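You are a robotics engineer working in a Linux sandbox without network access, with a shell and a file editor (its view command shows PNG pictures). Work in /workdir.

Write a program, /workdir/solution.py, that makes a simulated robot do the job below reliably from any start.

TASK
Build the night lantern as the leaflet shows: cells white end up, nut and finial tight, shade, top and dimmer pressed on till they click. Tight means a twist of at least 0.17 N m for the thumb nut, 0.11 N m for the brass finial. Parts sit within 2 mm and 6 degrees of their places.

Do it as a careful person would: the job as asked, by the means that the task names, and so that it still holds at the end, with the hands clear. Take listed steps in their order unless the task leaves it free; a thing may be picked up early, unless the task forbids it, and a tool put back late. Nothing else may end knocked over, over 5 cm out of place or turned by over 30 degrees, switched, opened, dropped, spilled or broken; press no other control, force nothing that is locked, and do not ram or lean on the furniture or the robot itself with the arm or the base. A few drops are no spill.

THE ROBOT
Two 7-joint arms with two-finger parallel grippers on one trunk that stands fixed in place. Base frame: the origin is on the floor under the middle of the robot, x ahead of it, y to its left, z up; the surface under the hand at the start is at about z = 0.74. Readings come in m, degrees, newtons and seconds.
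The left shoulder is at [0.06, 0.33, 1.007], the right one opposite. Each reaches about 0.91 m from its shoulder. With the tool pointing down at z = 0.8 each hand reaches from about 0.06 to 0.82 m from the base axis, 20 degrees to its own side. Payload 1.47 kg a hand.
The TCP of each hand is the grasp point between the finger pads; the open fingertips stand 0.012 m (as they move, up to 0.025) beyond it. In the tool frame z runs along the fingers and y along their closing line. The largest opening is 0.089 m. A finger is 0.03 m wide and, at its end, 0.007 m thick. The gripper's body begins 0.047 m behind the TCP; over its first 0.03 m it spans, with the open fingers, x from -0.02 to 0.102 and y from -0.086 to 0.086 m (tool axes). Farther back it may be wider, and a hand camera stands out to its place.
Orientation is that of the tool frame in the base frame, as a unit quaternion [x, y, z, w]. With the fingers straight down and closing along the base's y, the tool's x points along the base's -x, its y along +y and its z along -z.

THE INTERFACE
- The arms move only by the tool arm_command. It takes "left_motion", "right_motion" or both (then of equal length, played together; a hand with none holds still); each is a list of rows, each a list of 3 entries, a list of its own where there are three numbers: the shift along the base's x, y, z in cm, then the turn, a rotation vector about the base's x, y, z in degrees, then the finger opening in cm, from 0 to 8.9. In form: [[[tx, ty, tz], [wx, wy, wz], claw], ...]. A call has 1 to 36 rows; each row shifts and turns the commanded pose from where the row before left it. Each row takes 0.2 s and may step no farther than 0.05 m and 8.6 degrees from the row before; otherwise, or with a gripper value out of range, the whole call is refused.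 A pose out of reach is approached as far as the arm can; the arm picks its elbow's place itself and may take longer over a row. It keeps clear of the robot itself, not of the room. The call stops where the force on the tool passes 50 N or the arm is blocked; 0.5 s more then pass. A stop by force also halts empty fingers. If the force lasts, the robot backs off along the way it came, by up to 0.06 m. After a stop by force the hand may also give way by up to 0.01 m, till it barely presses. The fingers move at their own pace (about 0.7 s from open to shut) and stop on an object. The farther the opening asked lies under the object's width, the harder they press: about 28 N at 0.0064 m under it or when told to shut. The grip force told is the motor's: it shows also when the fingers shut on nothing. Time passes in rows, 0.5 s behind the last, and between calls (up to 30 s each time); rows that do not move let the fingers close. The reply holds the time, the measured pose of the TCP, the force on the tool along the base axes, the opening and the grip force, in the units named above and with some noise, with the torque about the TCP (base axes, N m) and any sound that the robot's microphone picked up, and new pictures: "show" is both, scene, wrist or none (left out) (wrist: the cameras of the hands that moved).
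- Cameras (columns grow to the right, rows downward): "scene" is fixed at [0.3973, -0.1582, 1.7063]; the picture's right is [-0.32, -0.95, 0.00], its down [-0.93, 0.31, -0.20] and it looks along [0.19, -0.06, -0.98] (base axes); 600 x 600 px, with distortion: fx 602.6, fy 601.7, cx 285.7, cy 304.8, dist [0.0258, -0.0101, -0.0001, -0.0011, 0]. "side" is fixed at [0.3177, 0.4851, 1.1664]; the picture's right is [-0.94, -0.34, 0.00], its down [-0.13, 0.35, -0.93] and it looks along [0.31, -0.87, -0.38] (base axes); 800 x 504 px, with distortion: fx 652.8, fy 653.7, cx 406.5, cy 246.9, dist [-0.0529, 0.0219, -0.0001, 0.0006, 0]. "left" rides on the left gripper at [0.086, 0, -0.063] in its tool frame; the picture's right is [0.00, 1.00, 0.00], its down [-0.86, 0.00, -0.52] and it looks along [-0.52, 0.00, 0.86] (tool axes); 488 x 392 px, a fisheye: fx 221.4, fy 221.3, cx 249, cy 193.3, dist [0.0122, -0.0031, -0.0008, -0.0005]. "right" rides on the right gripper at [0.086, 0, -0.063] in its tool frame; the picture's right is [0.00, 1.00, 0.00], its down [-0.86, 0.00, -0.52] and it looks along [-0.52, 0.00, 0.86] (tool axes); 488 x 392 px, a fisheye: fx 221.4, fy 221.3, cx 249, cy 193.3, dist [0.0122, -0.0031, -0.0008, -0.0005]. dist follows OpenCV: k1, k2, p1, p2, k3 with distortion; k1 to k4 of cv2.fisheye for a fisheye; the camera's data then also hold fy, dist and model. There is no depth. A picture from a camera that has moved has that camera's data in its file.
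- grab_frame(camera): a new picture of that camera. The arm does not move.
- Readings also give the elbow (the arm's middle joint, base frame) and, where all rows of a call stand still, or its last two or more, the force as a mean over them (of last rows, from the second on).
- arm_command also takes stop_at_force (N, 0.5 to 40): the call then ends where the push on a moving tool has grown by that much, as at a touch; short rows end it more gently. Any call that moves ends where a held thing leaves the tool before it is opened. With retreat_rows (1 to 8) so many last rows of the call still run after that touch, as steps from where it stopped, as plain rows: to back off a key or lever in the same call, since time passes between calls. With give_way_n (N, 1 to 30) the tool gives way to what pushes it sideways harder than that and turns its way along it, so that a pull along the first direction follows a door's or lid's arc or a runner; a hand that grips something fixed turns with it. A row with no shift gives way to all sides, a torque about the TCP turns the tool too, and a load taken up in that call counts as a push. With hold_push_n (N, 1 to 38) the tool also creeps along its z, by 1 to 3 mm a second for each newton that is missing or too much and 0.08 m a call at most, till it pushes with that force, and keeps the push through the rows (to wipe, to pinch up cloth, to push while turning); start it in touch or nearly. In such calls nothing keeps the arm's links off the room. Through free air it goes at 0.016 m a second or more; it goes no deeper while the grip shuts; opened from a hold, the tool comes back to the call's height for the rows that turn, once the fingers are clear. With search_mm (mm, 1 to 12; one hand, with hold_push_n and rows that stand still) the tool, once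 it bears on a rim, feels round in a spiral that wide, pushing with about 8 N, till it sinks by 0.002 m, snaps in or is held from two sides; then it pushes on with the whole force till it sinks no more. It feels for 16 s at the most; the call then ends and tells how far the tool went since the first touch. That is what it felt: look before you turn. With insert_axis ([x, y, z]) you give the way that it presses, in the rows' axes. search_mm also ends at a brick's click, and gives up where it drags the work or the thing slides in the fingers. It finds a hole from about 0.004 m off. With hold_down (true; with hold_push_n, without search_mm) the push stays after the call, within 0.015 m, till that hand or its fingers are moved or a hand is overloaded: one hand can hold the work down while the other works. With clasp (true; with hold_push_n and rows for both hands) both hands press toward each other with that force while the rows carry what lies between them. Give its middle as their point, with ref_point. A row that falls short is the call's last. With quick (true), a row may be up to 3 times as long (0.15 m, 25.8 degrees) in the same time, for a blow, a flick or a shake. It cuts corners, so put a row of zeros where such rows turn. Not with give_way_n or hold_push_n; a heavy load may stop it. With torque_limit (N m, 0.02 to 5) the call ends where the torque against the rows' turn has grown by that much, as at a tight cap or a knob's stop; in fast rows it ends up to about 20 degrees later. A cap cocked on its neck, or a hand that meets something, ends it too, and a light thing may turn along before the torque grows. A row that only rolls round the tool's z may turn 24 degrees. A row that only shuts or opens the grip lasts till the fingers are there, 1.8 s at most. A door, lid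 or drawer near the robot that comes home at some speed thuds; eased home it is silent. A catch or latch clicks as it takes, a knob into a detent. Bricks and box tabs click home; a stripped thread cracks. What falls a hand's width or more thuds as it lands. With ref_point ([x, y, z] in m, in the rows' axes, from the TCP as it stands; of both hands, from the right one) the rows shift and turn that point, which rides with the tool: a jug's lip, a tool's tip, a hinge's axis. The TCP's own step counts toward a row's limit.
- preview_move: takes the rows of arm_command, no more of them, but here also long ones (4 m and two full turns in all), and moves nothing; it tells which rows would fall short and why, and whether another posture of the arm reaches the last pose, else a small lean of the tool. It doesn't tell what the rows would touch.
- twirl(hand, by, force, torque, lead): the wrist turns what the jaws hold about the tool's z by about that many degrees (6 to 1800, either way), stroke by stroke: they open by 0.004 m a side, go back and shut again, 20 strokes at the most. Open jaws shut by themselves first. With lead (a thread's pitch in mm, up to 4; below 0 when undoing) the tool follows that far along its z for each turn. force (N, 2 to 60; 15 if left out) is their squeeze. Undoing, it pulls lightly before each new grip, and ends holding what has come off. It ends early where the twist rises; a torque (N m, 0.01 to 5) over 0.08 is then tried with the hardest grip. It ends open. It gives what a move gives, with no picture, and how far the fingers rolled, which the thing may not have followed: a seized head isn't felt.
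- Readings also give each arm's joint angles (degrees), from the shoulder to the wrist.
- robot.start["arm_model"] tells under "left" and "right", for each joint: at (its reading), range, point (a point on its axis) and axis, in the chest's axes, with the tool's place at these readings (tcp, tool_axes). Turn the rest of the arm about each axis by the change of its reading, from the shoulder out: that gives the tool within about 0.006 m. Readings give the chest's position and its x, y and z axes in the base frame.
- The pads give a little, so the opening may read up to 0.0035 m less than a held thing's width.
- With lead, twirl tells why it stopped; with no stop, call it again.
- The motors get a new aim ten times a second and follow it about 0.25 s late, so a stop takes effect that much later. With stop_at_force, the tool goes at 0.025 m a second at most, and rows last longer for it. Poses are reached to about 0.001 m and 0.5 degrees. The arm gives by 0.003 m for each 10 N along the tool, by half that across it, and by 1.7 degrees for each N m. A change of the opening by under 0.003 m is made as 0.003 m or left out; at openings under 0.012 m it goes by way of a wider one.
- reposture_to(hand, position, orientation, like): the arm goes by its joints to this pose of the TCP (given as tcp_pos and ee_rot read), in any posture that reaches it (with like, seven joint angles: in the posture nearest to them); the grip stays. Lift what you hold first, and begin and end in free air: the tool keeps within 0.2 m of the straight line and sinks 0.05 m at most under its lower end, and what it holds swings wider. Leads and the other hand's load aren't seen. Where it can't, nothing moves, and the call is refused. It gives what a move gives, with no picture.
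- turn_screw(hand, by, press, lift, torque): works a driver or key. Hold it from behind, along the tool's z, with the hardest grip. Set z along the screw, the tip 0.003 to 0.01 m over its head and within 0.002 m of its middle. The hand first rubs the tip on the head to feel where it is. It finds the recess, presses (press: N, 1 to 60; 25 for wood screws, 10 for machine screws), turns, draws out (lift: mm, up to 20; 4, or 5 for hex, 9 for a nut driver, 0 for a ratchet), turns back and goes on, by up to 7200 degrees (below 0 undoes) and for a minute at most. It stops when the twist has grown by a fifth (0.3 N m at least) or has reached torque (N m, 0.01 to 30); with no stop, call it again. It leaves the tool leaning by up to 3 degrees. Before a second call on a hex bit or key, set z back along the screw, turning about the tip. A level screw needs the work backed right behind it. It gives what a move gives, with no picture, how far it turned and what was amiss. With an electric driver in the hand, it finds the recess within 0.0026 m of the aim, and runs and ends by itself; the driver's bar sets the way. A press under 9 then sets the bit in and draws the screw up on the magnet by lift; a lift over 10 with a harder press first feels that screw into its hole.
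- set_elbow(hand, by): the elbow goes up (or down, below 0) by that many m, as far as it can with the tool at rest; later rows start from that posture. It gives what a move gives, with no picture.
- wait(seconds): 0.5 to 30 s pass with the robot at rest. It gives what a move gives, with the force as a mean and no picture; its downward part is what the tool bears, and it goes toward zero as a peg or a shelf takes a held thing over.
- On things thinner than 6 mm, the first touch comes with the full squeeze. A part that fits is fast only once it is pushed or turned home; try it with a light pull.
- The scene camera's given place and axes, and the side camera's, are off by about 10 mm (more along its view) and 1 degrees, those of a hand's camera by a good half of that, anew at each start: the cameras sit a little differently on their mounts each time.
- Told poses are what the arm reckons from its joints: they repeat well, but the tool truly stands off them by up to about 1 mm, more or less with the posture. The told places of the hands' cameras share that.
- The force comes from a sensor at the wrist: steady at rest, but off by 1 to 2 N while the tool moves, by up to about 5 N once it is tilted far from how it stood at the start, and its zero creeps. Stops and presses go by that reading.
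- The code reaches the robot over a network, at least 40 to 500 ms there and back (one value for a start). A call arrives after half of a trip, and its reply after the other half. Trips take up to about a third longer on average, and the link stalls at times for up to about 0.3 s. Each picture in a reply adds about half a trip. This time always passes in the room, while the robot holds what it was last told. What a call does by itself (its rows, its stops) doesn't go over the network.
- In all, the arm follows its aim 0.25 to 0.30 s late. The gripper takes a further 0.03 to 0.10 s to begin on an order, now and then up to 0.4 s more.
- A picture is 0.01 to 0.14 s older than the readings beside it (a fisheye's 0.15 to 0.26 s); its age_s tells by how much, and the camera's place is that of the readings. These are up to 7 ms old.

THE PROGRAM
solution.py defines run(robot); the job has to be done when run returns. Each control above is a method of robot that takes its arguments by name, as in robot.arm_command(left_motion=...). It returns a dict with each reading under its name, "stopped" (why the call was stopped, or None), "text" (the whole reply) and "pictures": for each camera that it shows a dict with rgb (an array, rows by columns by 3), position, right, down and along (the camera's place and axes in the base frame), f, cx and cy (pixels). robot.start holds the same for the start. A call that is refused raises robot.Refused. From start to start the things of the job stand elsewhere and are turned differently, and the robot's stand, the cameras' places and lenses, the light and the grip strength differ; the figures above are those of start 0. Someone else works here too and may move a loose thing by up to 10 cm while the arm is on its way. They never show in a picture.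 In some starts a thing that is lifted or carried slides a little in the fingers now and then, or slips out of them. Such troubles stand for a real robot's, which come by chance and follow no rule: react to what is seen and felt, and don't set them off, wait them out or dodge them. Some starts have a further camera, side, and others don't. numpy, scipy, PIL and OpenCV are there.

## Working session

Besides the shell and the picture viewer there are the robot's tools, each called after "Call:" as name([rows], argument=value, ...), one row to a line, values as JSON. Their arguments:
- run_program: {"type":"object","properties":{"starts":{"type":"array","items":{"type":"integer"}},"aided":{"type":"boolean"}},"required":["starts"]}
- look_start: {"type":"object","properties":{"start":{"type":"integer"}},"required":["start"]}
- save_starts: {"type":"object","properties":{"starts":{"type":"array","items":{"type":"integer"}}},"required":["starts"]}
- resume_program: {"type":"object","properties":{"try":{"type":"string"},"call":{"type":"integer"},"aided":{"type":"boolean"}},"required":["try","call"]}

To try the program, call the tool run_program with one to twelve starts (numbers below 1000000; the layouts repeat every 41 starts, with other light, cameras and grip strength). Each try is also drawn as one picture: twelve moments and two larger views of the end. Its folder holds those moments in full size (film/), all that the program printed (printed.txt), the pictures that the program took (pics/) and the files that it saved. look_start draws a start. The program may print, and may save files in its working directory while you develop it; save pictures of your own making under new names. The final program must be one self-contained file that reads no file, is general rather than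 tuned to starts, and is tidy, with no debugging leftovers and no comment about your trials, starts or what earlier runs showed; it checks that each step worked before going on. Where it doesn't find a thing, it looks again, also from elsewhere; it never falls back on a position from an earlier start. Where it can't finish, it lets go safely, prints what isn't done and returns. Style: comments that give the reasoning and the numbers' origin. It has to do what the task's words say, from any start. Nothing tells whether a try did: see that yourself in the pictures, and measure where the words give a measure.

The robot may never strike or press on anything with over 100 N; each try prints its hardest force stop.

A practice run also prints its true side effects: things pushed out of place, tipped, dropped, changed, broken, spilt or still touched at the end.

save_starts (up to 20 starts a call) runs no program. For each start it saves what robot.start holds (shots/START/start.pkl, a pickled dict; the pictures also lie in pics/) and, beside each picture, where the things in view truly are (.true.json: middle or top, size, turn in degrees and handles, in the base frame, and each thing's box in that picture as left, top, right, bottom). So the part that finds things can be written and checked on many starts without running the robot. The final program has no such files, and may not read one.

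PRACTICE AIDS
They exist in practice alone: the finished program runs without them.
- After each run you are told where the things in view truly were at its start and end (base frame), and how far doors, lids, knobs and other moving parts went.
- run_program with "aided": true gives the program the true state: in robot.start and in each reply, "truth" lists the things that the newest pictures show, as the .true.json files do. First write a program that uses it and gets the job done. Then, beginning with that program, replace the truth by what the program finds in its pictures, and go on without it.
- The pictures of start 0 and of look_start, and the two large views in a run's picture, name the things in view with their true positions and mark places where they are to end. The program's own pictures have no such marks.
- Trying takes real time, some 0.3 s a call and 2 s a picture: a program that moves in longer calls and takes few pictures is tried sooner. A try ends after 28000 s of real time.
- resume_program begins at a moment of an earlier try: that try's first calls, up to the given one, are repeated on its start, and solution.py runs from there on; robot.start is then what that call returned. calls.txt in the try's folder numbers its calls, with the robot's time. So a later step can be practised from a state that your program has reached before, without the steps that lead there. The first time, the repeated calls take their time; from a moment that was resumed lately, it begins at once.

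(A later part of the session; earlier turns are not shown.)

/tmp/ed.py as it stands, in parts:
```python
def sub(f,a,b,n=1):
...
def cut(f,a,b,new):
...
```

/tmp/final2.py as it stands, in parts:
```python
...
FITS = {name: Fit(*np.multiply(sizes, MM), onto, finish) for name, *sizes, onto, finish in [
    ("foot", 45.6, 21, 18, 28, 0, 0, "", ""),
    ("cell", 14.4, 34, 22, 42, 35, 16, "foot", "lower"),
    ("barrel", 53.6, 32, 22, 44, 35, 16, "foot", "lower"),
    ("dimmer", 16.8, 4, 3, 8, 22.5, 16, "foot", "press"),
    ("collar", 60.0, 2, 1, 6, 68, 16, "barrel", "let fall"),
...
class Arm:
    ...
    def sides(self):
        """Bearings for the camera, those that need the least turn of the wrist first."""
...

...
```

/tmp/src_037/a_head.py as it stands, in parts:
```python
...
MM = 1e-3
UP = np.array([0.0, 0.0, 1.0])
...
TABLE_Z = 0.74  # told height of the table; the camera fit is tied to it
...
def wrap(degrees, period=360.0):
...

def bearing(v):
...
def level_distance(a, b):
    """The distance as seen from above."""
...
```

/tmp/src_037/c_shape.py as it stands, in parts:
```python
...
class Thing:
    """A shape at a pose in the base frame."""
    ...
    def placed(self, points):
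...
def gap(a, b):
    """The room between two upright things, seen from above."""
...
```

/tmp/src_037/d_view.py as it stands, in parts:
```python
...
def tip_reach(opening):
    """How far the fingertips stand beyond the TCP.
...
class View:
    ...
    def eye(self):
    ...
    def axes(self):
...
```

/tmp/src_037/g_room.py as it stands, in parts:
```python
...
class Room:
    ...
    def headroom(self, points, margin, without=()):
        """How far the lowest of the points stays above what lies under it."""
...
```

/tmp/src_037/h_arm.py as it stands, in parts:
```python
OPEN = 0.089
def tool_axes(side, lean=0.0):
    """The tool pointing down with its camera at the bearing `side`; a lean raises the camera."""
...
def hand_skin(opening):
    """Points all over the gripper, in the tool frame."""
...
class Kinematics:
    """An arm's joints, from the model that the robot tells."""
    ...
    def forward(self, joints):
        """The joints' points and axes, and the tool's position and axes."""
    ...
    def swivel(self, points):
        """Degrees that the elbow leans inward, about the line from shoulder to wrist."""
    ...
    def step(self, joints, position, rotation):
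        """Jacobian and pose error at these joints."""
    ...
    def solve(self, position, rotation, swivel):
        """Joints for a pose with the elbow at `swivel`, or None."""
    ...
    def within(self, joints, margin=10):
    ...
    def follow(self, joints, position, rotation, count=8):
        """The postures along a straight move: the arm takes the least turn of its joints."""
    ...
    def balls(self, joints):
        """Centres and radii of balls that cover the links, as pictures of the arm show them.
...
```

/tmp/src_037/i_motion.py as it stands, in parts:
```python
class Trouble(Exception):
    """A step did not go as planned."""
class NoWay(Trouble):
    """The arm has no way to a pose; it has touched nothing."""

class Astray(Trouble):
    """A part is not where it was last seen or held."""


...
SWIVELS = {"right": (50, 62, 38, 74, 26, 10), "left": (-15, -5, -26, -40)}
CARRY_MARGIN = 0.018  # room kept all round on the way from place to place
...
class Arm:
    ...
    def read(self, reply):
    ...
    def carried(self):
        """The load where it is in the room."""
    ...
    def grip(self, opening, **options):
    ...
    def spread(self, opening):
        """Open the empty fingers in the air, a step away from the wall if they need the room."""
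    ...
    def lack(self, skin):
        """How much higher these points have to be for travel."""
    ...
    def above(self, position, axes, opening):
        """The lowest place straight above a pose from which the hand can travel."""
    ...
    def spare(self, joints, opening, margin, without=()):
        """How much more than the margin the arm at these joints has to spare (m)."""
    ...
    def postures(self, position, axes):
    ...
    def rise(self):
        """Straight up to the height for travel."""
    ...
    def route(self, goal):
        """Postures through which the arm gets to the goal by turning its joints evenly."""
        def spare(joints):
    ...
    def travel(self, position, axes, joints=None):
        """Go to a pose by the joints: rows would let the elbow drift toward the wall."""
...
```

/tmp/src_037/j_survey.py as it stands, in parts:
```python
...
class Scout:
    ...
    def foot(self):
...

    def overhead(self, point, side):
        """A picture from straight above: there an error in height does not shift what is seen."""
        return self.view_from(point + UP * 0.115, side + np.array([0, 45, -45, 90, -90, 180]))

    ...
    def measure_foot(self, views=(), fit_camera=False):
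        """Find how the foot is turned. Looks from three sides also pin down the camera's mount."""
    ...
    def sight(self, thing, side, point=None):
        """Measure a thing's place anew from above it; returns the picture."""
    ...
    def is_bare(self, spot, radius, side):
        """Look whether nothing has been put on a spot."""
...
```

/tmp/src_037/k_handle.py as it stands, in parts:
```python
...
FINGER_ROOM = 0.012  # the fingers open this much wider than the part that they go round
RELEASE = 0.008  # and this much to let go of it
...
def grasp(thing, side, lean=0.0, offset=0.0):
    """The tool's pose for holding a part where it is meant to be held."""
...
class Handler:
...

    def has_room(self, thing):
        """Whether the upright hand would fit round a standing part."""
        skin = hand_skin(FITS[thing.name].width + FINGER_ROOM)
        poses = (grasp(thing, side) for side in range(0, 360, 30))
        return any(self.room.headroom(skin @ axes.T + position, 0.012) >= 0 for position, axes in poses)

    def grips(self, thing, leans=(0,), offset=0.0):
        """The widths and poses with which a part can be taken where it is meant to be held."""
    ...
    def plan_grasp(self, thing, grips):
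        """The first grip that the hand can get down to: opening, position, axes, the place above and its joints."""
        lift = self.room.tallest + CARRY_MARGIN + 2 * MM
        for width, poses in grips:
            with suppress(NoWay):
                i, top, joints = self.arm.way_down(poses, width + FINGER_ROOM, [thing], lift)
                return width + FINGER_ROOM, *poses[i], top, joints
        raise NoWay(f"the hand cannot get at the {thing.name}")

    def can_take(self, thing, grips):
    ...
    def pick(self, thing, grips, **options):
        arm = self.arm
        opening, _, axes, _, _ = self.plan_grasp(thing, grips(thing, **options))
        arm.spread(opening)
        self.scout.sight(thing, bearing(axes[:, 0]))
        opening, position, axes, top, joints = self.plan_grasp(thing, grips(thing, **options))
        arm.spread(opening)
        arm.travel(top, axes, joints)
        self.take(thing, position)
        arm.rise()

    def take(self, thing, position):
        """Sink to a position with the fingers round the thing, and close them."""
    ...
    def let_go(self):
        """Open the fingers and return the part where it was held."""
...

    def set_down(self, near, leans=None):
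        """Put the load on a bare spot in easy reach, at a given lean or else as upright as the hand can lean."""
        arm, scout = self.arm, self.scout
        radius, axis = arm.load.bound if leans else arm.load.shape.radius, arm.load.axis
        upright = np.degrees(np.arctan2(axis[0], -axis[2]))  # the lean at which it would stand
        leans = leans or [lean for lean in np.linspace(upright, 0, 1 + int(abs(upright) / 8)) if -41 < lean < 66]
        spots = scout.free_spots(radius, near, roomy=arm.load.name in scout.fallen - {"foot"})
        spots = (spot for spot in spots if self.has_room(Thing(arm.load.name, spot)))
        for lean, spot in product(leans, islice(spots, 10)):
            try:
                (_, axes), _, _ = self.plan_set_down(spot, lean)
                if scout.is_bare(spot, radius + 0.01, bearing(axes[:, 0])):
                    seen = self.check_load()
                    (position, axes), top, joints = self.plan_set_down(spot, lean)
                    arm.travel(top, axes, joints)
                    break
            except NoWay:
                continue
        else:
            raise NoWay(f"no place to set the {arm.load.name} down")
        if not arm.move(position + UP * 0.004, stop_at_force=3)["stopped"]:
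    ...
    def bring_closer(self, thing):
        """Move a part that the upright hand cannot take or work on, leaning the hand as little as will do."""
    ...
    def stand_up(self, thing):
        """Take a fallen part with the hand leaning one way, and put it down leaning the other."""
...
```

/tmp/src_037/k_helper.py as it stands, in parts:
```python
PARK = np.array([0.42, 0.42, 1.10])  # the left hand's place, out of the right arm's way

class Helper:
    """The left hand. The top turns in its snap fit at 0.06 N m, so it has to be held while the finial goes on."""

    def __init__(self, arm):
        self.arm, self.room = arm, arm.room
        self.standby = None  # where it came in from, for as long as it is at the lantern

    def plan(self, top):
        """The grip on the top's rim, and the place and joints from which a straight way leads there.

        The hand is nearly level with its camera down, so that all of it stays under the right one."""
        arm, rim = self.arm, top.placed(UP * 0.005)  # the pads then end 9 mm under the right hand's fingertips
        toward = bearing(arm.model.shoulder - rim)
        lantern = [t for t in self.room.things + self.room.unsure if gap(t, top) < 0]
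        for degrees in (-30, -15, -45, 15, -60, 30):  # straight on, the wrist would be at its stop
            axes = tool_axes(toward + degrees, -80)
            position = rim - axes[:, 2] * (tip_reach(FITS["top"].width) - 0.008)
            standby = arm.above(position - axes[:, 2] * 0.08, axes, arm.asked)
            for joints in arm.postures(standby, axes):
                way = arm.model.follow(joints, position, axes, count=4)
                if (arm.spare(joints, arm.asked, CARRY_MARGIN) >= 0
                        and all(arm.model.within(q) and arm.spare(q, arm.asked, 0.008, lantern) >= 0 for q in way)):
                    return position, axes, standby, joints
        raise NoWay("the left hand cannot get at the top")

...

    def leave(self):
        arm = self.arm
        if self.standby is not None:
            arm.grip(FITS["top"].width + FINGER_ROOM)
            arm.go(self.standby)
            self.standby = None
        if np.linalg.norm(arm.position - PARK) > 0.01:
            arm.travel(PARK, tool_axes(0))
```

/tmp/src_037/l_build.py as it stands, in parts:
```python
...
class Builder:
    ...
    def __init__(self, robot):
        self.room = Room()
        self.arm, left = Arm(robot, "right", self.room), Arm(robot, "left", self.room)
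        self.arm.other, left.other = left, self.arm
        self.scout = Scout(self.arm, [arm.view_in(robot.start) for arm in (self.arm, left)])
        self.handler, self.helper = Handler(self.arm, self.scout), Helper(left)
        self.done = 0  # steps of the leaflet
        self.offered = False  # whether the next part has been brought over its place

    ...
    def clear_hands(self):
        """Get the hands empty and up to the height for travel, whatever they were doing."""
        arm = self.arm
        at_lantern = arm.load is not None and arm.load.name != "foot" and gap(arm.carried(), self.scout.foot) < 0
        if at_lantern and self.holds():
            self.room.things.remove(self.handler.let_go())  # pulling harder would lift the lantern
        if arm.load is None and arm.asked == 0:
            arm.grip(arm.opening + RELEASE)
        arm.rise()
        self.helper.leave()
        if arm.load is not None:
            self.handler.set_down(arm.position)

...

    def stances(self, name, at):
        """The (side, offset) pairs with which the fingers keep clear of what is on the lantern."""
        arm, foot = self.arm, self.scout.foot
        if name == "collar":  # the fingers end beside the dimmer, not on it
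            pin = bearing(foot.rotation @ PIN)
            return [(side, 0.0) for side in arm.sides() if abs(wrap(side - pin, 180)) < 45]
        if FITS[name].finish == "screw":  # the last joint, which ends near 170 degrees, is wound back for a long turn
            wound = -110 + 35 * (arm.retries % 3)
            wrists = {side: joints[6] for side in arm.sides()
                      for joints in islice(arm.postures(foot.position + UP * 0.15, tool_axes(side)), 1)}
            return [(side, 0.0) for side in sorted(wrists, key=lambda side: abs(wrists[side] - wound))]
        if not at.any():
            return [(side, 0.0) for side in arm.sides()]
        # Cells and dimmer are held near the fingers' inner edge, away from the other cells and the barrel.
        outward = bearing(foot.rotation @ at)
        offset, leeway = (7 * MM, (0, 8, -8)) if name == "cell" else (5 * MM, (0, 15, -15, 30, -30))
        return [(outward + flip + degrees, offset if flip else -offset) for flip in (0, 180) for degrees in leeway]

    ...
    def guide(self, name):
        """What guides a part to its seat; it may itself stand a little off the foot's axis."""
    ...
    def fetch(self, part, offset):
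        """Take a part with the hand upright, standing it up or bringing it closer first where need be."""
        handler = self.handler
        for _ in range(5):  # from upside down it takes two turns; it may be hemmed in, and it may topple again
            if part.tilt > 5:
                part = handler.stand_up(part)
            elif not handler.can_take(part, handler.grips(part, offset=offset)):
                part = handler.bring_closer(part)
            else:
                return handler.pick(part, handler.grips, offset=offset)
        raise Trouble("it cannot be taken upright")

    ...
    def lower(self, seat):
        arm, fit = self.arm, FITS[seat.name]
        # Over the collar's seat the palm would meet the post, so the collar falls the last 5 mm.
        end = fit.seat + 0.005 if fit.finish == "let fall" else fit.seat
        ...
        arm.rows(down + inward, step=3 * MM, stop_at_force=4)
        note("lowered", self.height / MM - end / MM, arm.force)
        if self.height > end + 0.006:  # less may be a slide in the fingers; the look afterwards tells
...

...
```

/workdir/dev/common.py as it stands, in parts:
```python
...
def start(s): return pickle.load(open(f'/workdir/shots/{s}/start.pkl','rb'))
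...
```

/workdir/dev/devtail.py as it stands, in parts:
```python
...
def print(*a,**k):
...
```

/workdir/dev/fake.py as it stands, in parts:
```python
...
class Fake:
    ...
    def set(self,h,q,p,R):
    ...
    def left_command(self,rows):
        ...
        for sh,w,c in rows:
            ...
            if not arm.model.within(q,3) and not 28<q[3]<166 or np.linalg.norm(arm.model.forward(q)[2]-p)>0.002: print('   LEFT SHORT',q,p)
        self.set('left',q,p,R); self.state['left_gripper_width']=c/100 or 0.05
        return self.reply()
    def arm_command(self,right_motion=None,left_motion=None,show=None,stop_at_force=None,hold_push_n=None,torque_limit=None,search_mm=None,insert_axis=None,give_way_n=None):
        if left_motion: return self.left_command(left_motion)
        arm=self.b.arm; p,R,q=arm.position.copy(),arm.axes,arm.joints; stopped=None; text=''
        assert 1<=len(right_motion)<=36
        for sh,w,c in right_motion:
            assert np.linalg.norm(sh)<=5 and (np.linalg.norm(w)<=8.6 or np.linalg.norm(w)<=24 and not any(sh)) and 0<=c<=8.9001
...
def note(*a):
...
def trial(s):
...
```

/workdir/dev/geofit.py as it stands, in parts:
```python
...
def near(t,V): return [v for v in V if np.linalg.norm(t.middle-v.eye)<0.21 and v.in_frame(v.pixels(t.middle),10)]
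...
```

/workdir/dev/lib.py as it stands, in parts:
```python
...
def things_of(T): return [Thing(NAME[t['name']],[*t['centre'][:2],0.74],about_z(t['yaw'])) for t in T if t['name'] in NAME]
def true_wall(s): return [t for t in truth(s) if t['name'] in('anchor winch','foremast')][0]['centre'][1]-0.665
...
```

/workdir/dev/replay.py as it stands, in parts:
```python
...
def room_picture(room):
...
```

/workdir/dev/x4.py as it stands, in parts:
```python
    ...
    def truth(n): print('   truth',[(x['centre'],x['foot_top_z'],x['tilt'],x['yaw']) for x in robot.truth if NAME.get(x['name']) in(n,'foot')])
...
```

```bash
cd /workdir; export OMP_NUM_THREADS=1 OPENBLAS_NUM_THREADS=1; cat > /tmp/t30.py <<'EOF'
import sys; sys.path.insert(0,'/workdir/dev')
from lib import *
rows=[]
for s in range(41):
    for t in things_of(truth(s)):
        rows.append((level_distance(t.position,np.array([0.06,-0.33,0])),level_distance(t.position,np.array([0.06,0.33,0])),s,t.name,t.position[:2]))
rows.sort(key=lambda r:-r[0])
for r in rows[:25]: print('%.3f %.3f'%r[:2],*r[2:])
st=start(38)
for hand in ('right','left'):
  K=Kinematics(st,hand)
  for name,p in (('collar',np.array([0.85,0.093,0.74])),):
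    th=Thing(name,p); tw=bearing(p-K.shoulder)
    for lean in (0,15,25,35,42,50,55,60,65,70,-15,-25,-35,-45):
        side=tw if lean>=0 else tw+180
        pos,ax=grasp(th,side,lean); sk=hand_skin(0.072)@ax.T+pos
        out=[]
        for dz in (0,0.075):
            w=np.linalg.norm(pos+UP*dz-0.25*ax[:,2]-K.shoulder)
            q=[K.solve(pos+UP*dz,ax,sw) for sw in SWIVELS[hand]]
            out+= [round(w,3),[None if a is None else round(a[3]) for a in q]]
        print(hand,lean,'low',round((sk[:,2].min()-0.74)*1e3,1),out)
EOF
python3 /tmp/t30.py
```

```text
0.896 0.825 38 collar [0.85 0.09]
0.827 0.817 8 collar [0.81 0.01]
0.826 0.780 2 collar [0.79 0.06]
0.813 0.704 1 collar [0.73 0.12]
0.810 0.856 30 plate [ 0.82 -0.06]
0.808 0.706 27 cell [0.73 0.12]
0.800 0.736 21 collar [0.75 0.07]
0.798 0.756 14 cell [0.76 0.05]
0.796 0.686 26 plate [0.71 0.12]
0.790 0.709 30 collar [0.73 0.09]
0.787 0.680 28 collar [0.71 0.12]
0.783 0.719 38 cell [0.73 0.07]
0.783 0.688 31 collar [0.71 0.11]
0.781 0.942 8 plate [ 0.83 -0.21]
0.779 0.729 34 cell [0.74 0.06]
0.770 0.684 10 plate [0.7 0.1]
0.768 0.670 37 filter [0.69 0.11]
0.764 0.781 20 collar [ 0.76 -0.02]
0.761 0.815 15 dimmer [ 0.77 -0.07]
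0.760 0.661 19 plate [0.68 0.11]
0.759 0.751 31 filter [0.74 0.01]
0.758 0.878 21 barrel [ 0.8  -0.15]
0.758 0.609 29 collar [0.64 0.15]
0.757 0.818 38 plate [ 0.77 -0.07]
0.756 0.634 39 cell [0.66 0.13]
right 0 low 4.9 [np.float64(0.896), [None, None, None, None, None, None], np.float64(0.9), [None, None, None, None, None, None]]
right 15 low 4.8 [np.float64(0.838), [None, None, None, None, None, None], np.float64(0.841), [None, None, None, None, None, None]]
right 25 low 4.6 [np.float64(0.794), [None, None, None, None, None, None], np.float64(0.796), [None, None, None, None, None, None]]
right 35 low 4.4 [np.float64(0.753), [None, None, None, None, None, None], np.float64(0.753), [None, None, None, None, None, None]]
right 42 low 4.2 [np.float64(0.728), [None, None, None, None, None, None], np.float64(0.726), [None, None, None, None, None, None]]
right 50 low 3.9 [np.float64(0.703), [None, None, None, None, None, None], np.float64(0.699), [None, None, None, None, None, None]]
right 55 low 3.7 [np.float64(0.691), [None, None, None, None, None, None], np.float64(0.684), [None, None, None, None, None, None]]
right 60 low 3.5 [np.float64(0.681), [None, None, None, None, None, None], np.float64(0.672), [None, None, None, None, None, None]]
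right 65 low 3.2 [np.float64(0.673), [None, None, None, None, None, None], np.float64(0.662), [None, None, None, None, None, None]]
right 70 low -4.1 [np.float64(0.668), [None, None, None, None, None, None], np.float64(0.655), [None, None, None, None, None, None]]
right -15 low 4.8 [np.float64(0.838), [None, None, None, None, None, None], np.float64(0.841), [None, None, None, None, None, None]]
right -25 low 4.6 [np.float64(0.794), [None, None, None, None, None, None], np.float64(0.796), [None, None, None, None, None, None]]
right -35 low 4.4 [np.float64(0.753), [None, None, None, None, None, None], np.float64(0.753), [None, None, None, None, None, None]]
right -45 low -11.6 [np.float64(0.718), [None, None, None, None, None, None], np.float64(0.715), [None, None, None, None, None, None]]
left 0 low 4.9 [np.float64(0.825), [None, None, None, None], np.float64(0.829), [None, None, None, None]]
left 15 low 4.8 [np.float64(0.766), [None, None, None, None], np.float64(0.77), [None, None, None, None]]
left 25 low 4.6 [np.float64(0.722), [None, None, None, None], np.float64(0.725), [None, None, None, None]]
left 35 low 4.4 [np.float64(0.682), [53, 54, 51, 49], np.float64(0.682), [56, 57, 55, 53]]
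left 42 low 4.2 [np.float64(0.657), [60, 63, 58, 56], np.float64(0.655), [65, 67, 63, 61]]
left 50 low 3.9 [np.float64(0.633), [None, None, 58, 58], np.float64(0.628), [67, 71, 66, 65]]
left 55 low 3.7 [np.float64(0.62), [65, 51, 55, 57], np.float64(0.613), [None, 71, 64, 65]]
left 60 low 3.5 [np.float64(0.611), [70, 44, 53, 57], np.float64(0.601), [76, None, 62, 65]]
left 65 low 3.2 [np.float64(0.603), [69, None, 69, 58], np.float64(0.591), [78, None, 62, 65]]
left 70 low -4.1 [np.float64(0.599), [67, None, 67, None], np.float64(0.584), [77, None, 77, 68]]
left -15 low 4.8 [np.float64(0.766), [None, None, None, None], np.float64(0.77), [None, None, None, None]]
left -25 low 4.6 [np.float64(0.722), [None, None, None, None], np.float64(0.725), [None, None, None, None]]
left -35 low 4.4 [np.float64(0.682), [None, None, 51, 49], np.float64(0.682), [None, None, 55, 53]]
left -45 low -11.6 [np.float64(0.647), [61, 64, 59, 58], np.float64(0.644), [67, None, 65, 63]]
```

```bash
cd /workdir; export OMP_NUM_THREADS=1 OPENBLAS_NUM_THREADS=1; cat > /tmp/t31.py <<'EOF'
import sys; sys.path.insert(0,'/workdir/dev')
from lib import *
np.set_printoptions(precision=0,suppress=True)
st=start(38); K=Kinematics(st,'right'); print(K.range.T)
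rng=np.random.default_rng(0)
def ik(pos,ax,n=60):
    out=[]
    for _ in range(n):
        q=rng.uniform(np.maximum(K.range[:,0],-180),np.minimum(K.range[:,1],180))
        for _ in range(40):
            J,e,_,_=K.step(q,pos,ax); d=J.T@np.linalg.solve(J@J.T+1e-4*np.eye(6),e); q=q+np.degrees(d)*min(1,0.5/np.abs(d).max())
            if np.abs(e).max()<1e-4: break
        else: continue
        q=wrap(q)
        if K.within(q): out.append(q)
    return out
p=np.array([0.85,0.093,0.74]); th=Thing('collar',p); tw=bearing(p-K.shoulder)
for lean in (35,42,50,55,60,65):
    pos,ax=grasp(th,tw,lean); qs=ik(pos,ax)
    print(lean,len(qs))
    for q in sorted(qs,key=lambda q:-q[3])[:7]: print('   ',q,round(K.swivel(K.forward(q)[0])))
EOF
python3 /tmp/t31.py
```

```text
[[-175. -116. -175.   -3. -175.  -95. -175.]
 [ 175.  118.  175.  181.  175.  178.  175.]]
35 0
42 0
50 0
55 0
60 0
65 0
```

```bash
cd /workdir; export OMP_NUM_THREADS=1 OPENBLAS_NUM_THREADS=1; cat > /tmp/e3.py <<'EOF'
exec(open('/tmp/ed.py').read())
# the filter's centring as a move of its own
cut('src/l_build.py','''        # Over the collar's seat the palm would meet the post''','''        note("lowered"''','''        if fit.onto == "plate":  # the filter's play makes up for the plate's, or together they could pass 2 mm
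            arm.rows((self.scout.foot.position - self.guide(seat.name).position) * [1, 1, 0])
        # Over the collar's seat the palm would meet the post, so the collar falls the last 5 mm.
        end = fit.seat + 0.005 if fit.finish == "let fall" else fit.seat
        arm.rows(UP * (end - self.height - (0.003 if fit.finish == "lower" else 0)), step=3 * MM, stop_at_force=4)
''')
sub('src/i_motion.py','''class Astray(Trouble):''','''class OutOfReach(NoWay):
    """The hand cannot get its fingers round a part."""


class Astray(Trouble):''')
sub('src/k_handle.py','''        raise NoWay(f"the hand cannot get at the {thing.name}")''','''        raise OutOfReach(f"the {self.arm.hand} hand cannot get at the {thing.name}")''')
sub('src/k_handle.py','''        self.scout.sight(thing, bearing(axes[:, 0]))
''','''        self.scout.sight(thing, bearing(axes[:, 0]))
        self.clear_way()
''')
sub('src/k_handle.py','''                if scout.is_bare(spot, radius + 0.01, bearing(axes[:, 0])):
''','''                bare = scout.is_bare(spot, radius + 0.01, bearing(axes[:, 0]))
                self.clear_way()
                if bare:
''')
sub('src/k_handle.py','''        arm.rise()
        if thing.name == "foot":
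            scout.measure_foot()''','''        self.leave()
        if thing.name == "foot":
            scout.measure_foot()''')
sub('src/k_handle.py','''    def has_room(self, thing):''','''    def clear_way(self):
        """The right hand's camera looks for both hands; then it has to get out of the left one's way."""
        if self.arm is not self.scout.arm:
            self.scout.park()

    def has_room(self, thing):''')
sub('src/k_handle.py','''    def set_down(self, near, leans=None):''','''    def leave(self):
        """Open fingers that hold nothing, and rise to the height for travel."""
        arm = self.arm
        if arm.load is None and arm.asked == 0:
            arm.grip(arm.opening + RELEASE)
        arm.rise()

    def give_up(self):
        """Put a load for which no good place was found down where it is, and leave."""
        arm = self.arm
        if arm.load is not None:
            arm.rows(UP * (TABLE_Z - 0.01 - arm.carried().position[2]), step=5 * MM, stop_at_force=3)
            self.let_go()
        self.leave()

    def set_down(self, near, leans=None):''')
sub('src/j_survey.py','''    def overhead(self, point, side):''','''    def park(self):
        """Take the hand up and back to its own side."""
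        self.arm.travel(np.array([0.38, self.room.wall + 0.25, 1.05]), tool_axes(self.arm.side))

    def overhead(self, point, side):''')
cut('src/k_helper.py','''class Helper:''','''    def plan(self, top):''','''class Helper(Handler):
    """The left hand. It passes over parts that the right one cannot reach, and holds the lantern's top.

    The top turns in its snap fit at 0.06 N m, so it has to be held while the finial goes on."""

    def __init__(self, arm, scout):
        super().__init__(arm, scout)
        self.standby = None  # where it came in from, for as long as it is at the lantern

    def pass_over(self, thing):
        self.scout.arm.spread(OPEN)
        self.clear_way()
        return self.bring_closer(thing)

    def check_load(self):
        """This hand's camera is not fitted. The part is put down by feel, and the right hand looks before taking it."""
        return True

''')
sub('src/k_helper.py','''        if np.linalg.norm(arm.position - PARK) > 0.01:
''','''        else:
            super().leave()
        if arm.load is None and np.linalg.norm(arm.position - PARK) > 0.01:
''')
sub('src/l_build.py','Helper(left)','Helper(left, self.scout)')
cut('src/l_build.py','''        if arm.load is None and arm.asked == 0:
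            arm.grip(arm.opening + RELEASE)''','''    def stances(self''','''        self.handler.leave()
        self.helper.leave()
        for handler in (self.handler, self.helper):
            if handler.arm.load is not None:
                handler.set_down(handler.arm.position)

    def withdraw(self):
        """Leave the hands empty and well clear of everything; a step that fails does not hold up the next."""
        for step in (self.clear_hands, self.helper.give_up, self.handler.give_up, self.scout.park):
            with suppress(Trouble):
                step()

''')
cut('src/l_build.py','''            if part.tilt > 5:
                part = handler.stand_up(part)''','''        raise Trouble("it cannot be taken upright")''','''            if part.tilt <= 5 and handler.can_take(part, handler.grips(part, offset=offset)):
                return handler.pick(part, handler.grips, offset=offset)
            try:
                part = handler.stand_up(part) if part.tilt > 5 else handler.bring_closer(part)
            except OutOfReach:
                part = self.helper.pass_over(part)
''')
EOF
python3 /tmp/e3.py; cat src/k_helper.py; sed -n 55,85p src/l_build.py
```

```text
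PARK = np.array([0.42, 0.42, 1.10])  # the left hand's place, out of the right arm's way


class Helper(Handler):
    """The left hand. It passes over parts that the right one cannot reach, and holds the lantern's top.

    The top turns in its snap fit at 0.06 N m, so it has to be held while the finial goes on."""

    def __init__(self, arm, scout):
        super().__init__(arm, scout)
        self.standby = None  # where it came in from, for as long as it is at the lantern

    def pass_over(self, thing):
        self.scout.arm.spread(OPEN)
        self.clear_way()
        return self.bring_closer(thing)

    def check_load(self):
        """This hand's camera is not fitted. The part is put down by feel, and the right hand looks before taking it."""
        return True

    def plan(self, top):
        """The grip on the top's rim, and the place and joints from which a straight way leads there.

        The hand is nearly level with its camera down, so that all of it stays under the right one."""
        arm, rim = self.arm, top.placed(UP * 0.005)  # the pads then end 9 mm under the right hand's fingertips
        toward = bearing(arm.model.shoulder - rim)
        lantern = [t for t in self.room.things + self.room.unsure if gap(t, top) < 0]
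        for degrees in (-30, -15, -45, 15, -60, 30):  # straight on, the wrist would be at its stop
            axes = tool_axes(toward + degrees, -80)
            position = rim - axes[:, 2] * (tip_reach(FITS["top"].width) - 0.008)
            standby = arm.above(position - axes[:, 2] * 0.08, axes, arm.asked)
            for joints in arm.postures(standby, axes):
                way = arm.model.follow(joints, position, axes, count=4)
                if (arm.spare(joints, arm.asked, CARRY_MARGIN) >= 0
                        and all(arm.model.within(q) and arm.spare(q, arm.asked, 0.008, lantern) >= 0 for q in way)):
                    return position, axes, standby, joints
        raise NoWay("the left hand cannot get at the top")

    def hold(self, top):
        arm, width = self.arm, FITS["top"].width
        arm.spread(width + FINGER_ROOM)
        position, axes, standby, joints = self.plan(top)
        arm.travel(standby, axes, joints)
        self.standby = standby
        if arm.move(position, stop_at_force=5)["stopped"]:
            raise Astray("the left hand met something at the top")
        note("left at", arm.position / MM, arm.force, arm.joints)
        arm.grip(0, still=10, give_way_n=1.5)  # it centres itself by feel: 4 N would tip the lantern
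        note("left holds", (arm.position - position) / MM, rotvec_of(arm.axes @ axes.T) * 57.3, arm.force, arm.opening / MM)
        if abs(arm.opening - width) > 3 * MM:
            raise Astray("the left hand did not close on the top")

    def leave(self):
        arm = self.arm
        if self.standby is not None:
            arm.grip(FITS["top"].width + FINGER_ROOM)
            arm.go(self.standby)
            self.standby = None
        else:
            super().leave()
        if arm.load is None and np.linalg.norm(arm.position - PARK) > 0.01:
            arm.travel(PARK, tool_axes(0))
                look_round = look_round or isinstance(trouble, Astray) or troubles % 3 == 0
                if isinstance(trouble, Dropped):
                    scout.fallen.add(name)
                if self.offered:  # the part may be left on the lantern, as high as its rim
                    room.things = [t for t in room.things if t in scout.lantern or gap(t, scout.foot) > -0.01]
                    room.unsure = [Thing(name, scout.foot.placed(at * MM + UP * FITS[name].entry))]

    def clear_hands(self):
        """Get the hands empty and up to the height for travel, whatever they were doing."""
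        arm = self.arm
        at_lantern = arm.load is not None and arm.load.name != "foot" and gap(arm.carried(), self.scout.foot) < 0
        if at_lantern and self.holds():
            self.room.things.remove(self.handler.let_go())  # pulling harder would lift the lantern
        self.handler.leave()
        self.helper.leave()
        for handler in (self.handler, self.helper):
            if handler.arm.load is not None:
                handler.set_down(handler.arm.position)

    def withdraw(self):
        """Leave the hands empty and well clear of everything; a step that fails does not hold up the next."""
        for step in (self.clear_hands, self.helper.give_up, self.handler.give_up, self.scout.park):
            with suppress(Trouble):
                step()

    def stances(self, name, at):
        """The (side, offset) pairs with which the fingers keep clear of what is on the lantern."""
        arm, foot = self.arm, self.scout.foot
        if name == "collar":  # the fingers end beside the dimmer, not on it
            pin = bearing(foot.rotation @ PIN)
            return [(side, 0.0) for side in arm.sides() if abs(wrap(side - pin, 180)) < 45]
```

```bash
cd /workdir; export OMP_NUM_THREADS=1 OPENBLAS_NUM_THREADS=1; cat > /tmp/e4.py <<'EOF'
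exec(open('/tmp/ed.py').read())
cut('src/j_survey.py','''    def park(self):''','''    def overhead(self, point, side):''','''    def park(self):
        """Take the hand up and back to its own side."""
        for side in self.arm.sides():
            with suppress(NoWay):
                return self.arm.travel(np.array([0.38, self.room.wall + 0.25, 1.05]), tool_axes(side))

''')
sub('dev/fake.py',"""self.set('left',q,p,R); self.state['left_gripper_width']=c/100 or 0.05
""","""self.set('left',q,p,R)
        if c>0: self.state['left_gripper_width']=c/100
        elif arm.load is None:
            tip=p+R[:,2]*0.022; near=[t for t in self.b.scout.loose if np.linalg.norm((t.position-tip)[:2])<0.03 and p[2]<0.82]
            self.state['left_gripper_width']=FITS[near[0].name].width if near else 0.05
            if near: events.append('LEFT '+near[0].name)
""")
EOF
python3 /tmp/e4.py; (timeout 560 python3 dev/fake.py 38 30 32 34 36 40 0 2 4 6 8 10 12 14 16 18 20 22 24 26 28 > /tmp/f1.txt 2>&1 &  timeout 560 python3 dev/fake.py 31 33 35 37 39 1 3 5 7 9 11 13 15 17 19 21 23 25 27 29 > /tmp/f2.txt 2>&1; wait); cat /tmp/f1.txt /tmp/f2.txt | cut -c1-300; python3 dev/final.py /tmp/final2.py
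```

```text
38 left [] calls 461 t 788 cpu 28.1 strokes 14 ['cell lean 15', 'oblique 105', 'LEFT collar', 'collar lean 35', 'plate lean 25']
30 left [] calls 473 t 802 cpu 27.5 strokes 14 ['collar lean 25', 'plate lean 25', 'filter lean 15', 'shade lean 15']
32 left [] calls 401 t 679 cpu 17.0 strokes 14 []
finial: no free way for the left arm
Traceback (most recent call last):
  File "/workdir/dev/fake.py", line 100, in <module>
    for s in sys.argv[1:]: trial(int(s))
                           ~~~~~^^^^^^^^
  File "/workdir/dev/fake.py", line 96, in trial
    try: b.build(); b.withdraw()
         ~~~~~~~^^
  File "/workdir/src/l_build.py", line 48, in build
    if not (troubles and self.missing(name) and self.resume(name, at)):
                                                ~~~~~~~~~~~^^^^^^^^^^
  File "/workdir/src/l_build.py", line 172, in resume
    part, in_line = self.seek_on_lantern(name, at)
                    ~~~~~~~~~~~~~~~~~~~~^^^^^^^^^^
  File "/workdir/src/l_build.py", line 160, in seek_on_lantern
    merit, best = best_fit([part], askew, views, scout.lantern, UP)
                  ~~~~~~~~^^^^^^^^^^^^^^^^^^^^^^^^^^^^^^^^^^^^^^^^^
  File "/workdir/src/f_find.py", line 179, in best_fit
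    outlines = outlines_of(part, views, others)
  File "/workdir/src/e_fit.py", line 83, in outlines_of
    return [o for o in (Outline(v, thing, others, spacing) for v in near) if o.count >= 8]
                       ^^^^^^^^^^^^^^^^^^^^^^^^^^^^^^^^^^^^^^^^^^^^^^^^^^
  File "/workdir/src/e_fit.py", line 83, in <genexpr>
    return [o for o in (Outline(v, thing, others, spacing) for v in near) if o.count >= 8]
                                                                    ^^^^
  File "/workdir/src/e_fit.py", line 81, in <genexpr>
    near = (v for v in views if np.linalg.norm(v.eye - thing.middle) < 0.42)
                                               ^^^^^
AttributeError: 'int' object has no attribute 'eye'
31 left [] calls 429 t 723 cpu 16.1 strokes 14 ['collar lean 25', 'filter lean 15']
33 left [] calls 414 t 704 cpu 15.6 strokes 14 ['shade lean 15']
35 left [] calls 416 t 700 cpu 21.4 strokes 14 ['dimmer lean 15']
37 left [] calls 457 t 780 cpu 25.4 strokes 14 ['foot lean 0', 'cell lean 15', 'filter lean 15']
39 left [] calls 430 t 743 cpu 21.6 strokes 14 ['cell lean 15', 'top lean 15']
1 left [] calls 434 t 735 cpu 16.7 strokes 14 ['collar lean 25', 'plate lean 15']
3 left [] calls 412 t 696 cpu 16.9 strokes 14 ['collar lean 15']
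5 left [] calls 401 t 682 cpu 13.4 strokes 14 []
7 left [] calls 411 t 701 cpu 14.8 strokes 14 ['shade lean 15']
9 left [] calls 421 t 728 cpu 15.5 strokes 14 ['top lean 15']
11 left [] calls 407 t 699 cpu 13.8 strokes 14 []
13 left [] calls 423 t 730 cpu 15.1 strokes 14 ['collar lean 15']
15 left [] calls 430 t 725 cpu 15.4 strokes 14 ['barrel lean 15', 'dimmer lean 15']
17 left [] calls 447 t 776 cpu 17.6 strokes 14 ['cell lean 25', 'collar lean 15', 'shade lean 15']
19 left [] calls 416 t 708 cpu 14.3 strokes 14 ['plate lean 15']
21 left [] calls 442 t 754 cpu 15.2 strokes 14 ['barrel lean 15', 'collar lean 25']
23 left [] calls 394 t 672 cpu 14.3 strokes 14 []
25 left [] calls 416 t 707 cpu 13.5 strokes 14 ['foot lean 0']
27 left [] calls 446 t 747 cpu 15.0 strokes 14 ['cell lean 25', 'dimmer lean 15', 'collar lean 15']
29 left [] calls 460 t 785 cpu 15.7 strokes 14 ['foot lean 0', 'dimmer lean 15', 'collar lean 15']
2227 lines; longest 120
```

```bash
cd /workdir; export OMP_NUM_THREADS=1 OPENBLAS_NUM_THREADS=1; cat > /tmp/t32.py <<'EOF'
import sys; sys.path.insert(0,'/workdir/dev')
import fake
from fake import *
class Stop(Exception): pass
def hold(self,top):
    arm=self.arm; arm.spread(FITS['top'].width+FINGER_ROOM); print('right',arm.other.position,arm.other.side,arm.other.joints, 'left',arm.joints,arm.position)
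    rim=top.placed(UP*0.005); toward=bearing(arm.model.shoulder-rim); lantern=[t for t in self.room.things+self.room.unsure if gap(t,top)<0]
    for degrees in (-30,-15,-45,15,-60,30):
        axes=tool_axes(toward+degrees,-80); position=rim-axes[:,2]*(tip_reach(FITS["top"].width)-0.008)
        standby=arm.above(position-axes[:,2]*0.08,axes,arm.asked)
        for joints in arm.postures(standby,axes):
            way=arm.model.follow(joints,position,axes,count=4)
            ok=arm.spare(joints,arm.asked,CARRY_MARGIN)>=0 and all(arm.model.within(q) and arm.spare(q,arm.asked,0.008,lantern)>=0 for q in way)
            r=[]
            if ok:
                for k in range(3):
                    arm.retries=k; t=time.process_time()
                    try: r.append((len(arm.route(joints)),round(time.process_time()-t,1)))
                    except NoWay: r.append((None,round(time.process_time()-t,1)))
            print(degrees,joints.round(),standby,ok,r)
    raise Stop
Helper.hold=hold
for s in sys.argv[1:]:
    try: trial(int(s))
    except Stop: pass
EOF
timeout 500 python3 /tmp/t32.py 34 > /tmp/a.txt 2>&1 & timeout 500 python3 dev/fake.py 36 40 0 2 4 6 > /tmp/f1.txt 2>&1; wait; cat /tmp/a.txt /tmp/f1.txt | cut -c1-250
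```

```text
right [0.5  0.04 0.95] 119.99999999999999 [ -87.21  -47.5   102.73   89.86   46.77   80.74 -108.42] left [ 18.61 -23.22 -25.55 115.29  -9.82  85.94  -4.4 ] [0.42 0.42 1.1 ]
-30 [ 71. -16. -65. 154. 108.  52.  26.] [0.46 0.12 0.95] False []
-30 [ 40.  -9. -35. 154. 110.  61.  29.] [0.46 0.12 0.95] False []
-30 [ 82. -26. -75. 153. 106.  43.  22.] [0.46 0.12 0.95] False []
-30 [ 88. -40. -79. 152. 104.  30.  18.] [0.46 0.12 0.95] False []
-15 [ 71. -18. -56. 162. 142.  49.   5.] [0.44 0.11 0.92] False []
-15 [ 85. -27. -71. 160. 142.  42.  -4.] [0.44 0.11 0.92] False []
-15 [ 92. -40. -81. 158. 145.  34. -18.] [0.44 0.11 0.92] False []
-45 [-53.  19.  52. 140.  86.  64.  29.] [0.48 0.13 0.91] False []
-45 [-25.  13.  23. 140.  91.  73.  29.] [0.48 0.13 0.91] False []
-45 [-67.  28.  67. 140.  80.  54.  30.] [0.48 0.13 0.91] False []
-45 [-74.  41.  77. 141.  72.  42.  33.] [0.48 0.13 0.91] False []
-60 [-35.  28.  34. 123.  69.  74.  37.] [0.51 0.13 0.91] False []
-60 [-16.  24.  12. 122.  75.  82.  34.] [0.51 0.13 0.91] False []
-60 [-50.  35.  51. 124.  61.  66.  40.] [0.51 0.13 0.91] False []
-60 [-61.  46.  64. 125.  50.  55.  47.] [0.51 0.13 0.91] False []
30 [ -22.   15.   86.  155. -119.   81.  -28.] [0.41 0.04 0.91] True [(None, 6.6), (None, 5.9), (None, 5.5)]
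30 [ -12.    5.   75.  154. -115.   73.  -24.] [0.41 0.04 0.91] True [(None, 5.8), (None, 6.0), (None, 6.7)]
30 [ -25.   26.   88.  156. -123.   90.  -33.] [0.41 0.04 0.91] True [(None, 6.3), (None, 6.0), (None, 6.8)]
30 [ -26.   40.   89.  157. -130.  101.  -39.] [0.41 0.04 0.91] True [(None, 5.4), (None, 5.1), (None, 5.1)]
36 left [] calls 438 t 736 cpu 14.9 strokes 14 ['cell lean 15', 'collar lean 15']
40 left [] calls 389 t 660 cpu 13.2 strokes 14 []
0 left [] calls 417 t 715 cpu 15.0 strokes 14 ['cell lean 15']
2 left [] calls 453 t 764 cpu 22.2 strokes 14 ['barrel lean 15', 'oblique 30', 'collar lean 35', 'shade lean 15']
4 left [] calls 416 t 706 cpu 14.7 strokes 14 ['collar lean 15']
6 left [] calls 442 t 760 cpu 15.4 strokes 16 ['foot lean 15']
```

```bash
cd /workdir; export OMP_NUM_THREADS=1 OPENBLAS_NUM_THREADS=1; cat > /tmp/t33.py <<'EOF'
import sys; sys.path.insert(0,'/workdir/dev')
import fake
from fake import *
class Stop(Exception): pass
def terms(self, joints, opening, margin, without=()):
    _, _, position, axes = self.model.forward(joints)
    skin = self.skin(opening) @ axes.T + position
    centres, radii = self.model.balls(joints)
    links = max(margin, 0.02)
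    gaps = [-self.lack(skin) if margin >= CARRY_MARGIN else self.room.headroom(skin, margin, without),
            self.room.headroom(centres - UP * radii[:, None], 0.05, without) - links]
    other = self.other
    others, sizes = other.model.balls(other.joints)
    others, sizes = np.vstack([others, other.position - other.axes[:, 2] * 0.06]), np.r_[sizes, 0.11]
    mine, radii = np.vstack([centres, position - axes[:, 2] * 0.06]), np.r_[radii, 0.11]
    apart = np.linalg.norm(mine[:, None] - others, axis=-1) - sizes - radii[:, None] - links
    if apart[-1, -1] < 0:
        distances, _ = KDTree(other.skin(other.opening)).query((skin - other.position) @ other.axes)
        apart[-1, -1] = distances.min() - 0.7 * margin
    return [round(g*1e3) for g in gaps+[apart.min()]],tuple(map(int,np.unravel_index(apart.argmin(),apart.shape)))
def hold(self,top):
    arm=self.arm; arm.spread(FITS['top'].width+FINGER_ROOM); print('right',arm.other.position,arm.other.side,arm.other.joints, 'left',arm.joints,arm.position)
    cv2.imwrite('/workdir/view/room34.png',room_picture(self.room))
    rim=top.placed(UP*0.005); toward=bearing(arm.model.shoulder-rim); lantern=[t for t in self.room.things+self.room.unsure if gap(t,top)<0]
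    for degrees in (-30,-15,-45,15,-60,30):
        axes=tool_axes(toward+degrees,-80); position=rim-axes[:,2]*(tip_reach(FITS["top"].width)-0.008)
        standby=arm.above(position-axes[:,2]*0.08,axes,arm.asked)
        for joints in arm.postures(standby,axes):
            way=arm.model.follow(joints,position,axes,count=4)
            print(degrees,joints.round(),terms(arm,joints,arm.asked,CARRY_MARGIN),terms(arm,way[-1],arm.asked,0.008,lantern),[arm.model.within(q) for q in way])
    raise Stop
Helper.hold=hold
for s in sys.argv[1:]:
    try: trial(int(s))
    except Stop: pass
import collections
F=[(s,[t for t in things_of(truth(s)) if t.name=='foot'][0].position,true_wall(s)) for s in range(41)]
for s,p,w in sorted(F,key=lambda f:level_distance(f[1],np.array([0.06,0.33,0])))[:8]: print(s,p,round(level_distance(p,np.array([0.06,0.33,0])),3),round(p[1]-w,3))
EOF
timeout 500 python3 /tmp/t33.py 34 | cut -c1-250
```

```text
right [0.5  0.04 0.95] 119.99999999999999 [ -87.21  -47.5   102.73   89.86   46.77   80.74 -108.42] left [ 18.61 -23.22 -25.55 115.29  -9.82  85.94  -4.4 ] [0.42 0.42 1.1 ]
-30 [ 71. -16. -65. 154. 108.  52.  26.] ([2, 42, 15], (36, 36)) ([38, -31, 28], (36, 36)) [True, True, True, True]
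-30 [ 40.  -9. -35. 154. 110.  61.  29.] ([2, 42, 15], (36, 36)) ([38, -31, 28], (36, 36)) [True, True, True, True]
-30 [ 82. -26. -75. 153. 106.  43.  22.] ([2, 42, 15], (36, 36)) ([38, -31, 28], (36, 36)) [True, True, True, True]
-30 [ 88. -40. -79. 152. 104.  30.  18.] ([2, 42, 15], (36, 36)) ([38, -31, 28], (36, 36)) [True, True, True, True]
-15 [ 71. -18. -56. 162. 142.  49.   5.] ([2, 37, 39], (36, 36)) ([38, -24, 28], (36, 36)) [True, True, True, True]
-15 [ 85. -27. -71. 160. 142.  42.  -4.] ([2, 37, 39], (36, 36)) ([38, -24, 28], (36, 36)) [True, True, True, True]
-15 [ 92. -40. -81. 158. 145.  34. -18.] ([2, 37, 39], (36, 36)) ([38, -24, 28], (36, 36)) [True, True, True, True]
-45 [-53.  19.  52. 140.  86.  64.  29.] ([2, 3, 38], (36, 36)) ([38, -26, 28], (36, 36)) [True, True, True, True]
-45 [-25.  13.  23. 140.  91.  73.  29.] ([2, 3, 38], (36, 36)) ([38, -26, 28], (36, 36)) [True, True, True, True]
-45 [-67.  28.  67. 140.  80.  54.  30.] ([2, 3, 38], (36, 36)) ([38, -26, 28], (36, 36)) [True, True, True, True]
-45 [-74.  41.  77. 141.  72.  42.  33.] ([2, 3, 38], (36, 36)) ([38, -26, 28], (36, 36)) [True, True, True, True]
-60 [-35.  28.  34. 123.  69.  74.  37.] ([2, 1, 36], (36, 36)) ([38, -21, 28], (36, 36)) [True, True, True, True]
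-60 [-16.  24.  12. 122.  75.  82.  34.] ([2, 1, 36], (36, 36)) ([38, -21, 28], (36, 36)) [True, True, True, True]
-60 [-50.  35.  51. 124.  61.  66.  40.] ([2, 1, 36], (36, 36)) ([38, -21, 28], (36, 36)) [True, True, True, True]
-60 [-61.  46.  64. 125.  50.  55.  47.] ([2, 1, 36], (36, 36)) ([38, -21, 28], (36, 36)) [True, True, True, True]
30 [ -22.   15.   86.  155. -119.   81.  -28.] ([2, 131, 26], (19, 11)) ([38, 94, 28], (36, 36)) [True, True, True, True]
30 [ -12.    5.   75.  154. -115.   73.  -24.] ([2, 131, 23], (19, 11)) ([38, 94, 28], (36, 36)) [True, True, True, True]
30 [ -25.   26.   88.  156. -123.   90.  -33.] ([2, 131, 32], (19, 13)) ([38, 94, 28], (36, 36)) [True, True, True, True]
30 [ -26.   40.   89.  157. -130.  101.  -39.] ([2, 131, 38], (36, 36)) ([38, 94, 28], (36, 36)) [True, True, True, True]
31 [ 0.36 -0.09  0.74] 0.511 0.414
34 [0.5  0.04 0.74] 0.532 0.536
39 [ 0.49 -0.07  0.74] 0.589 0.425
8 [ 0.46 -0.16  0.74] 0.629 0.394
17 [ 0.43 -0.19  0.74] 0.634 0.364
33 [ 0.47 -0.17  0.74] 0.646 0.331
40 [ 0.42 -0.22  0.74] 0.657 0.328
20 [ 0.38 -0.26  0.74] 0.667 0.244
```

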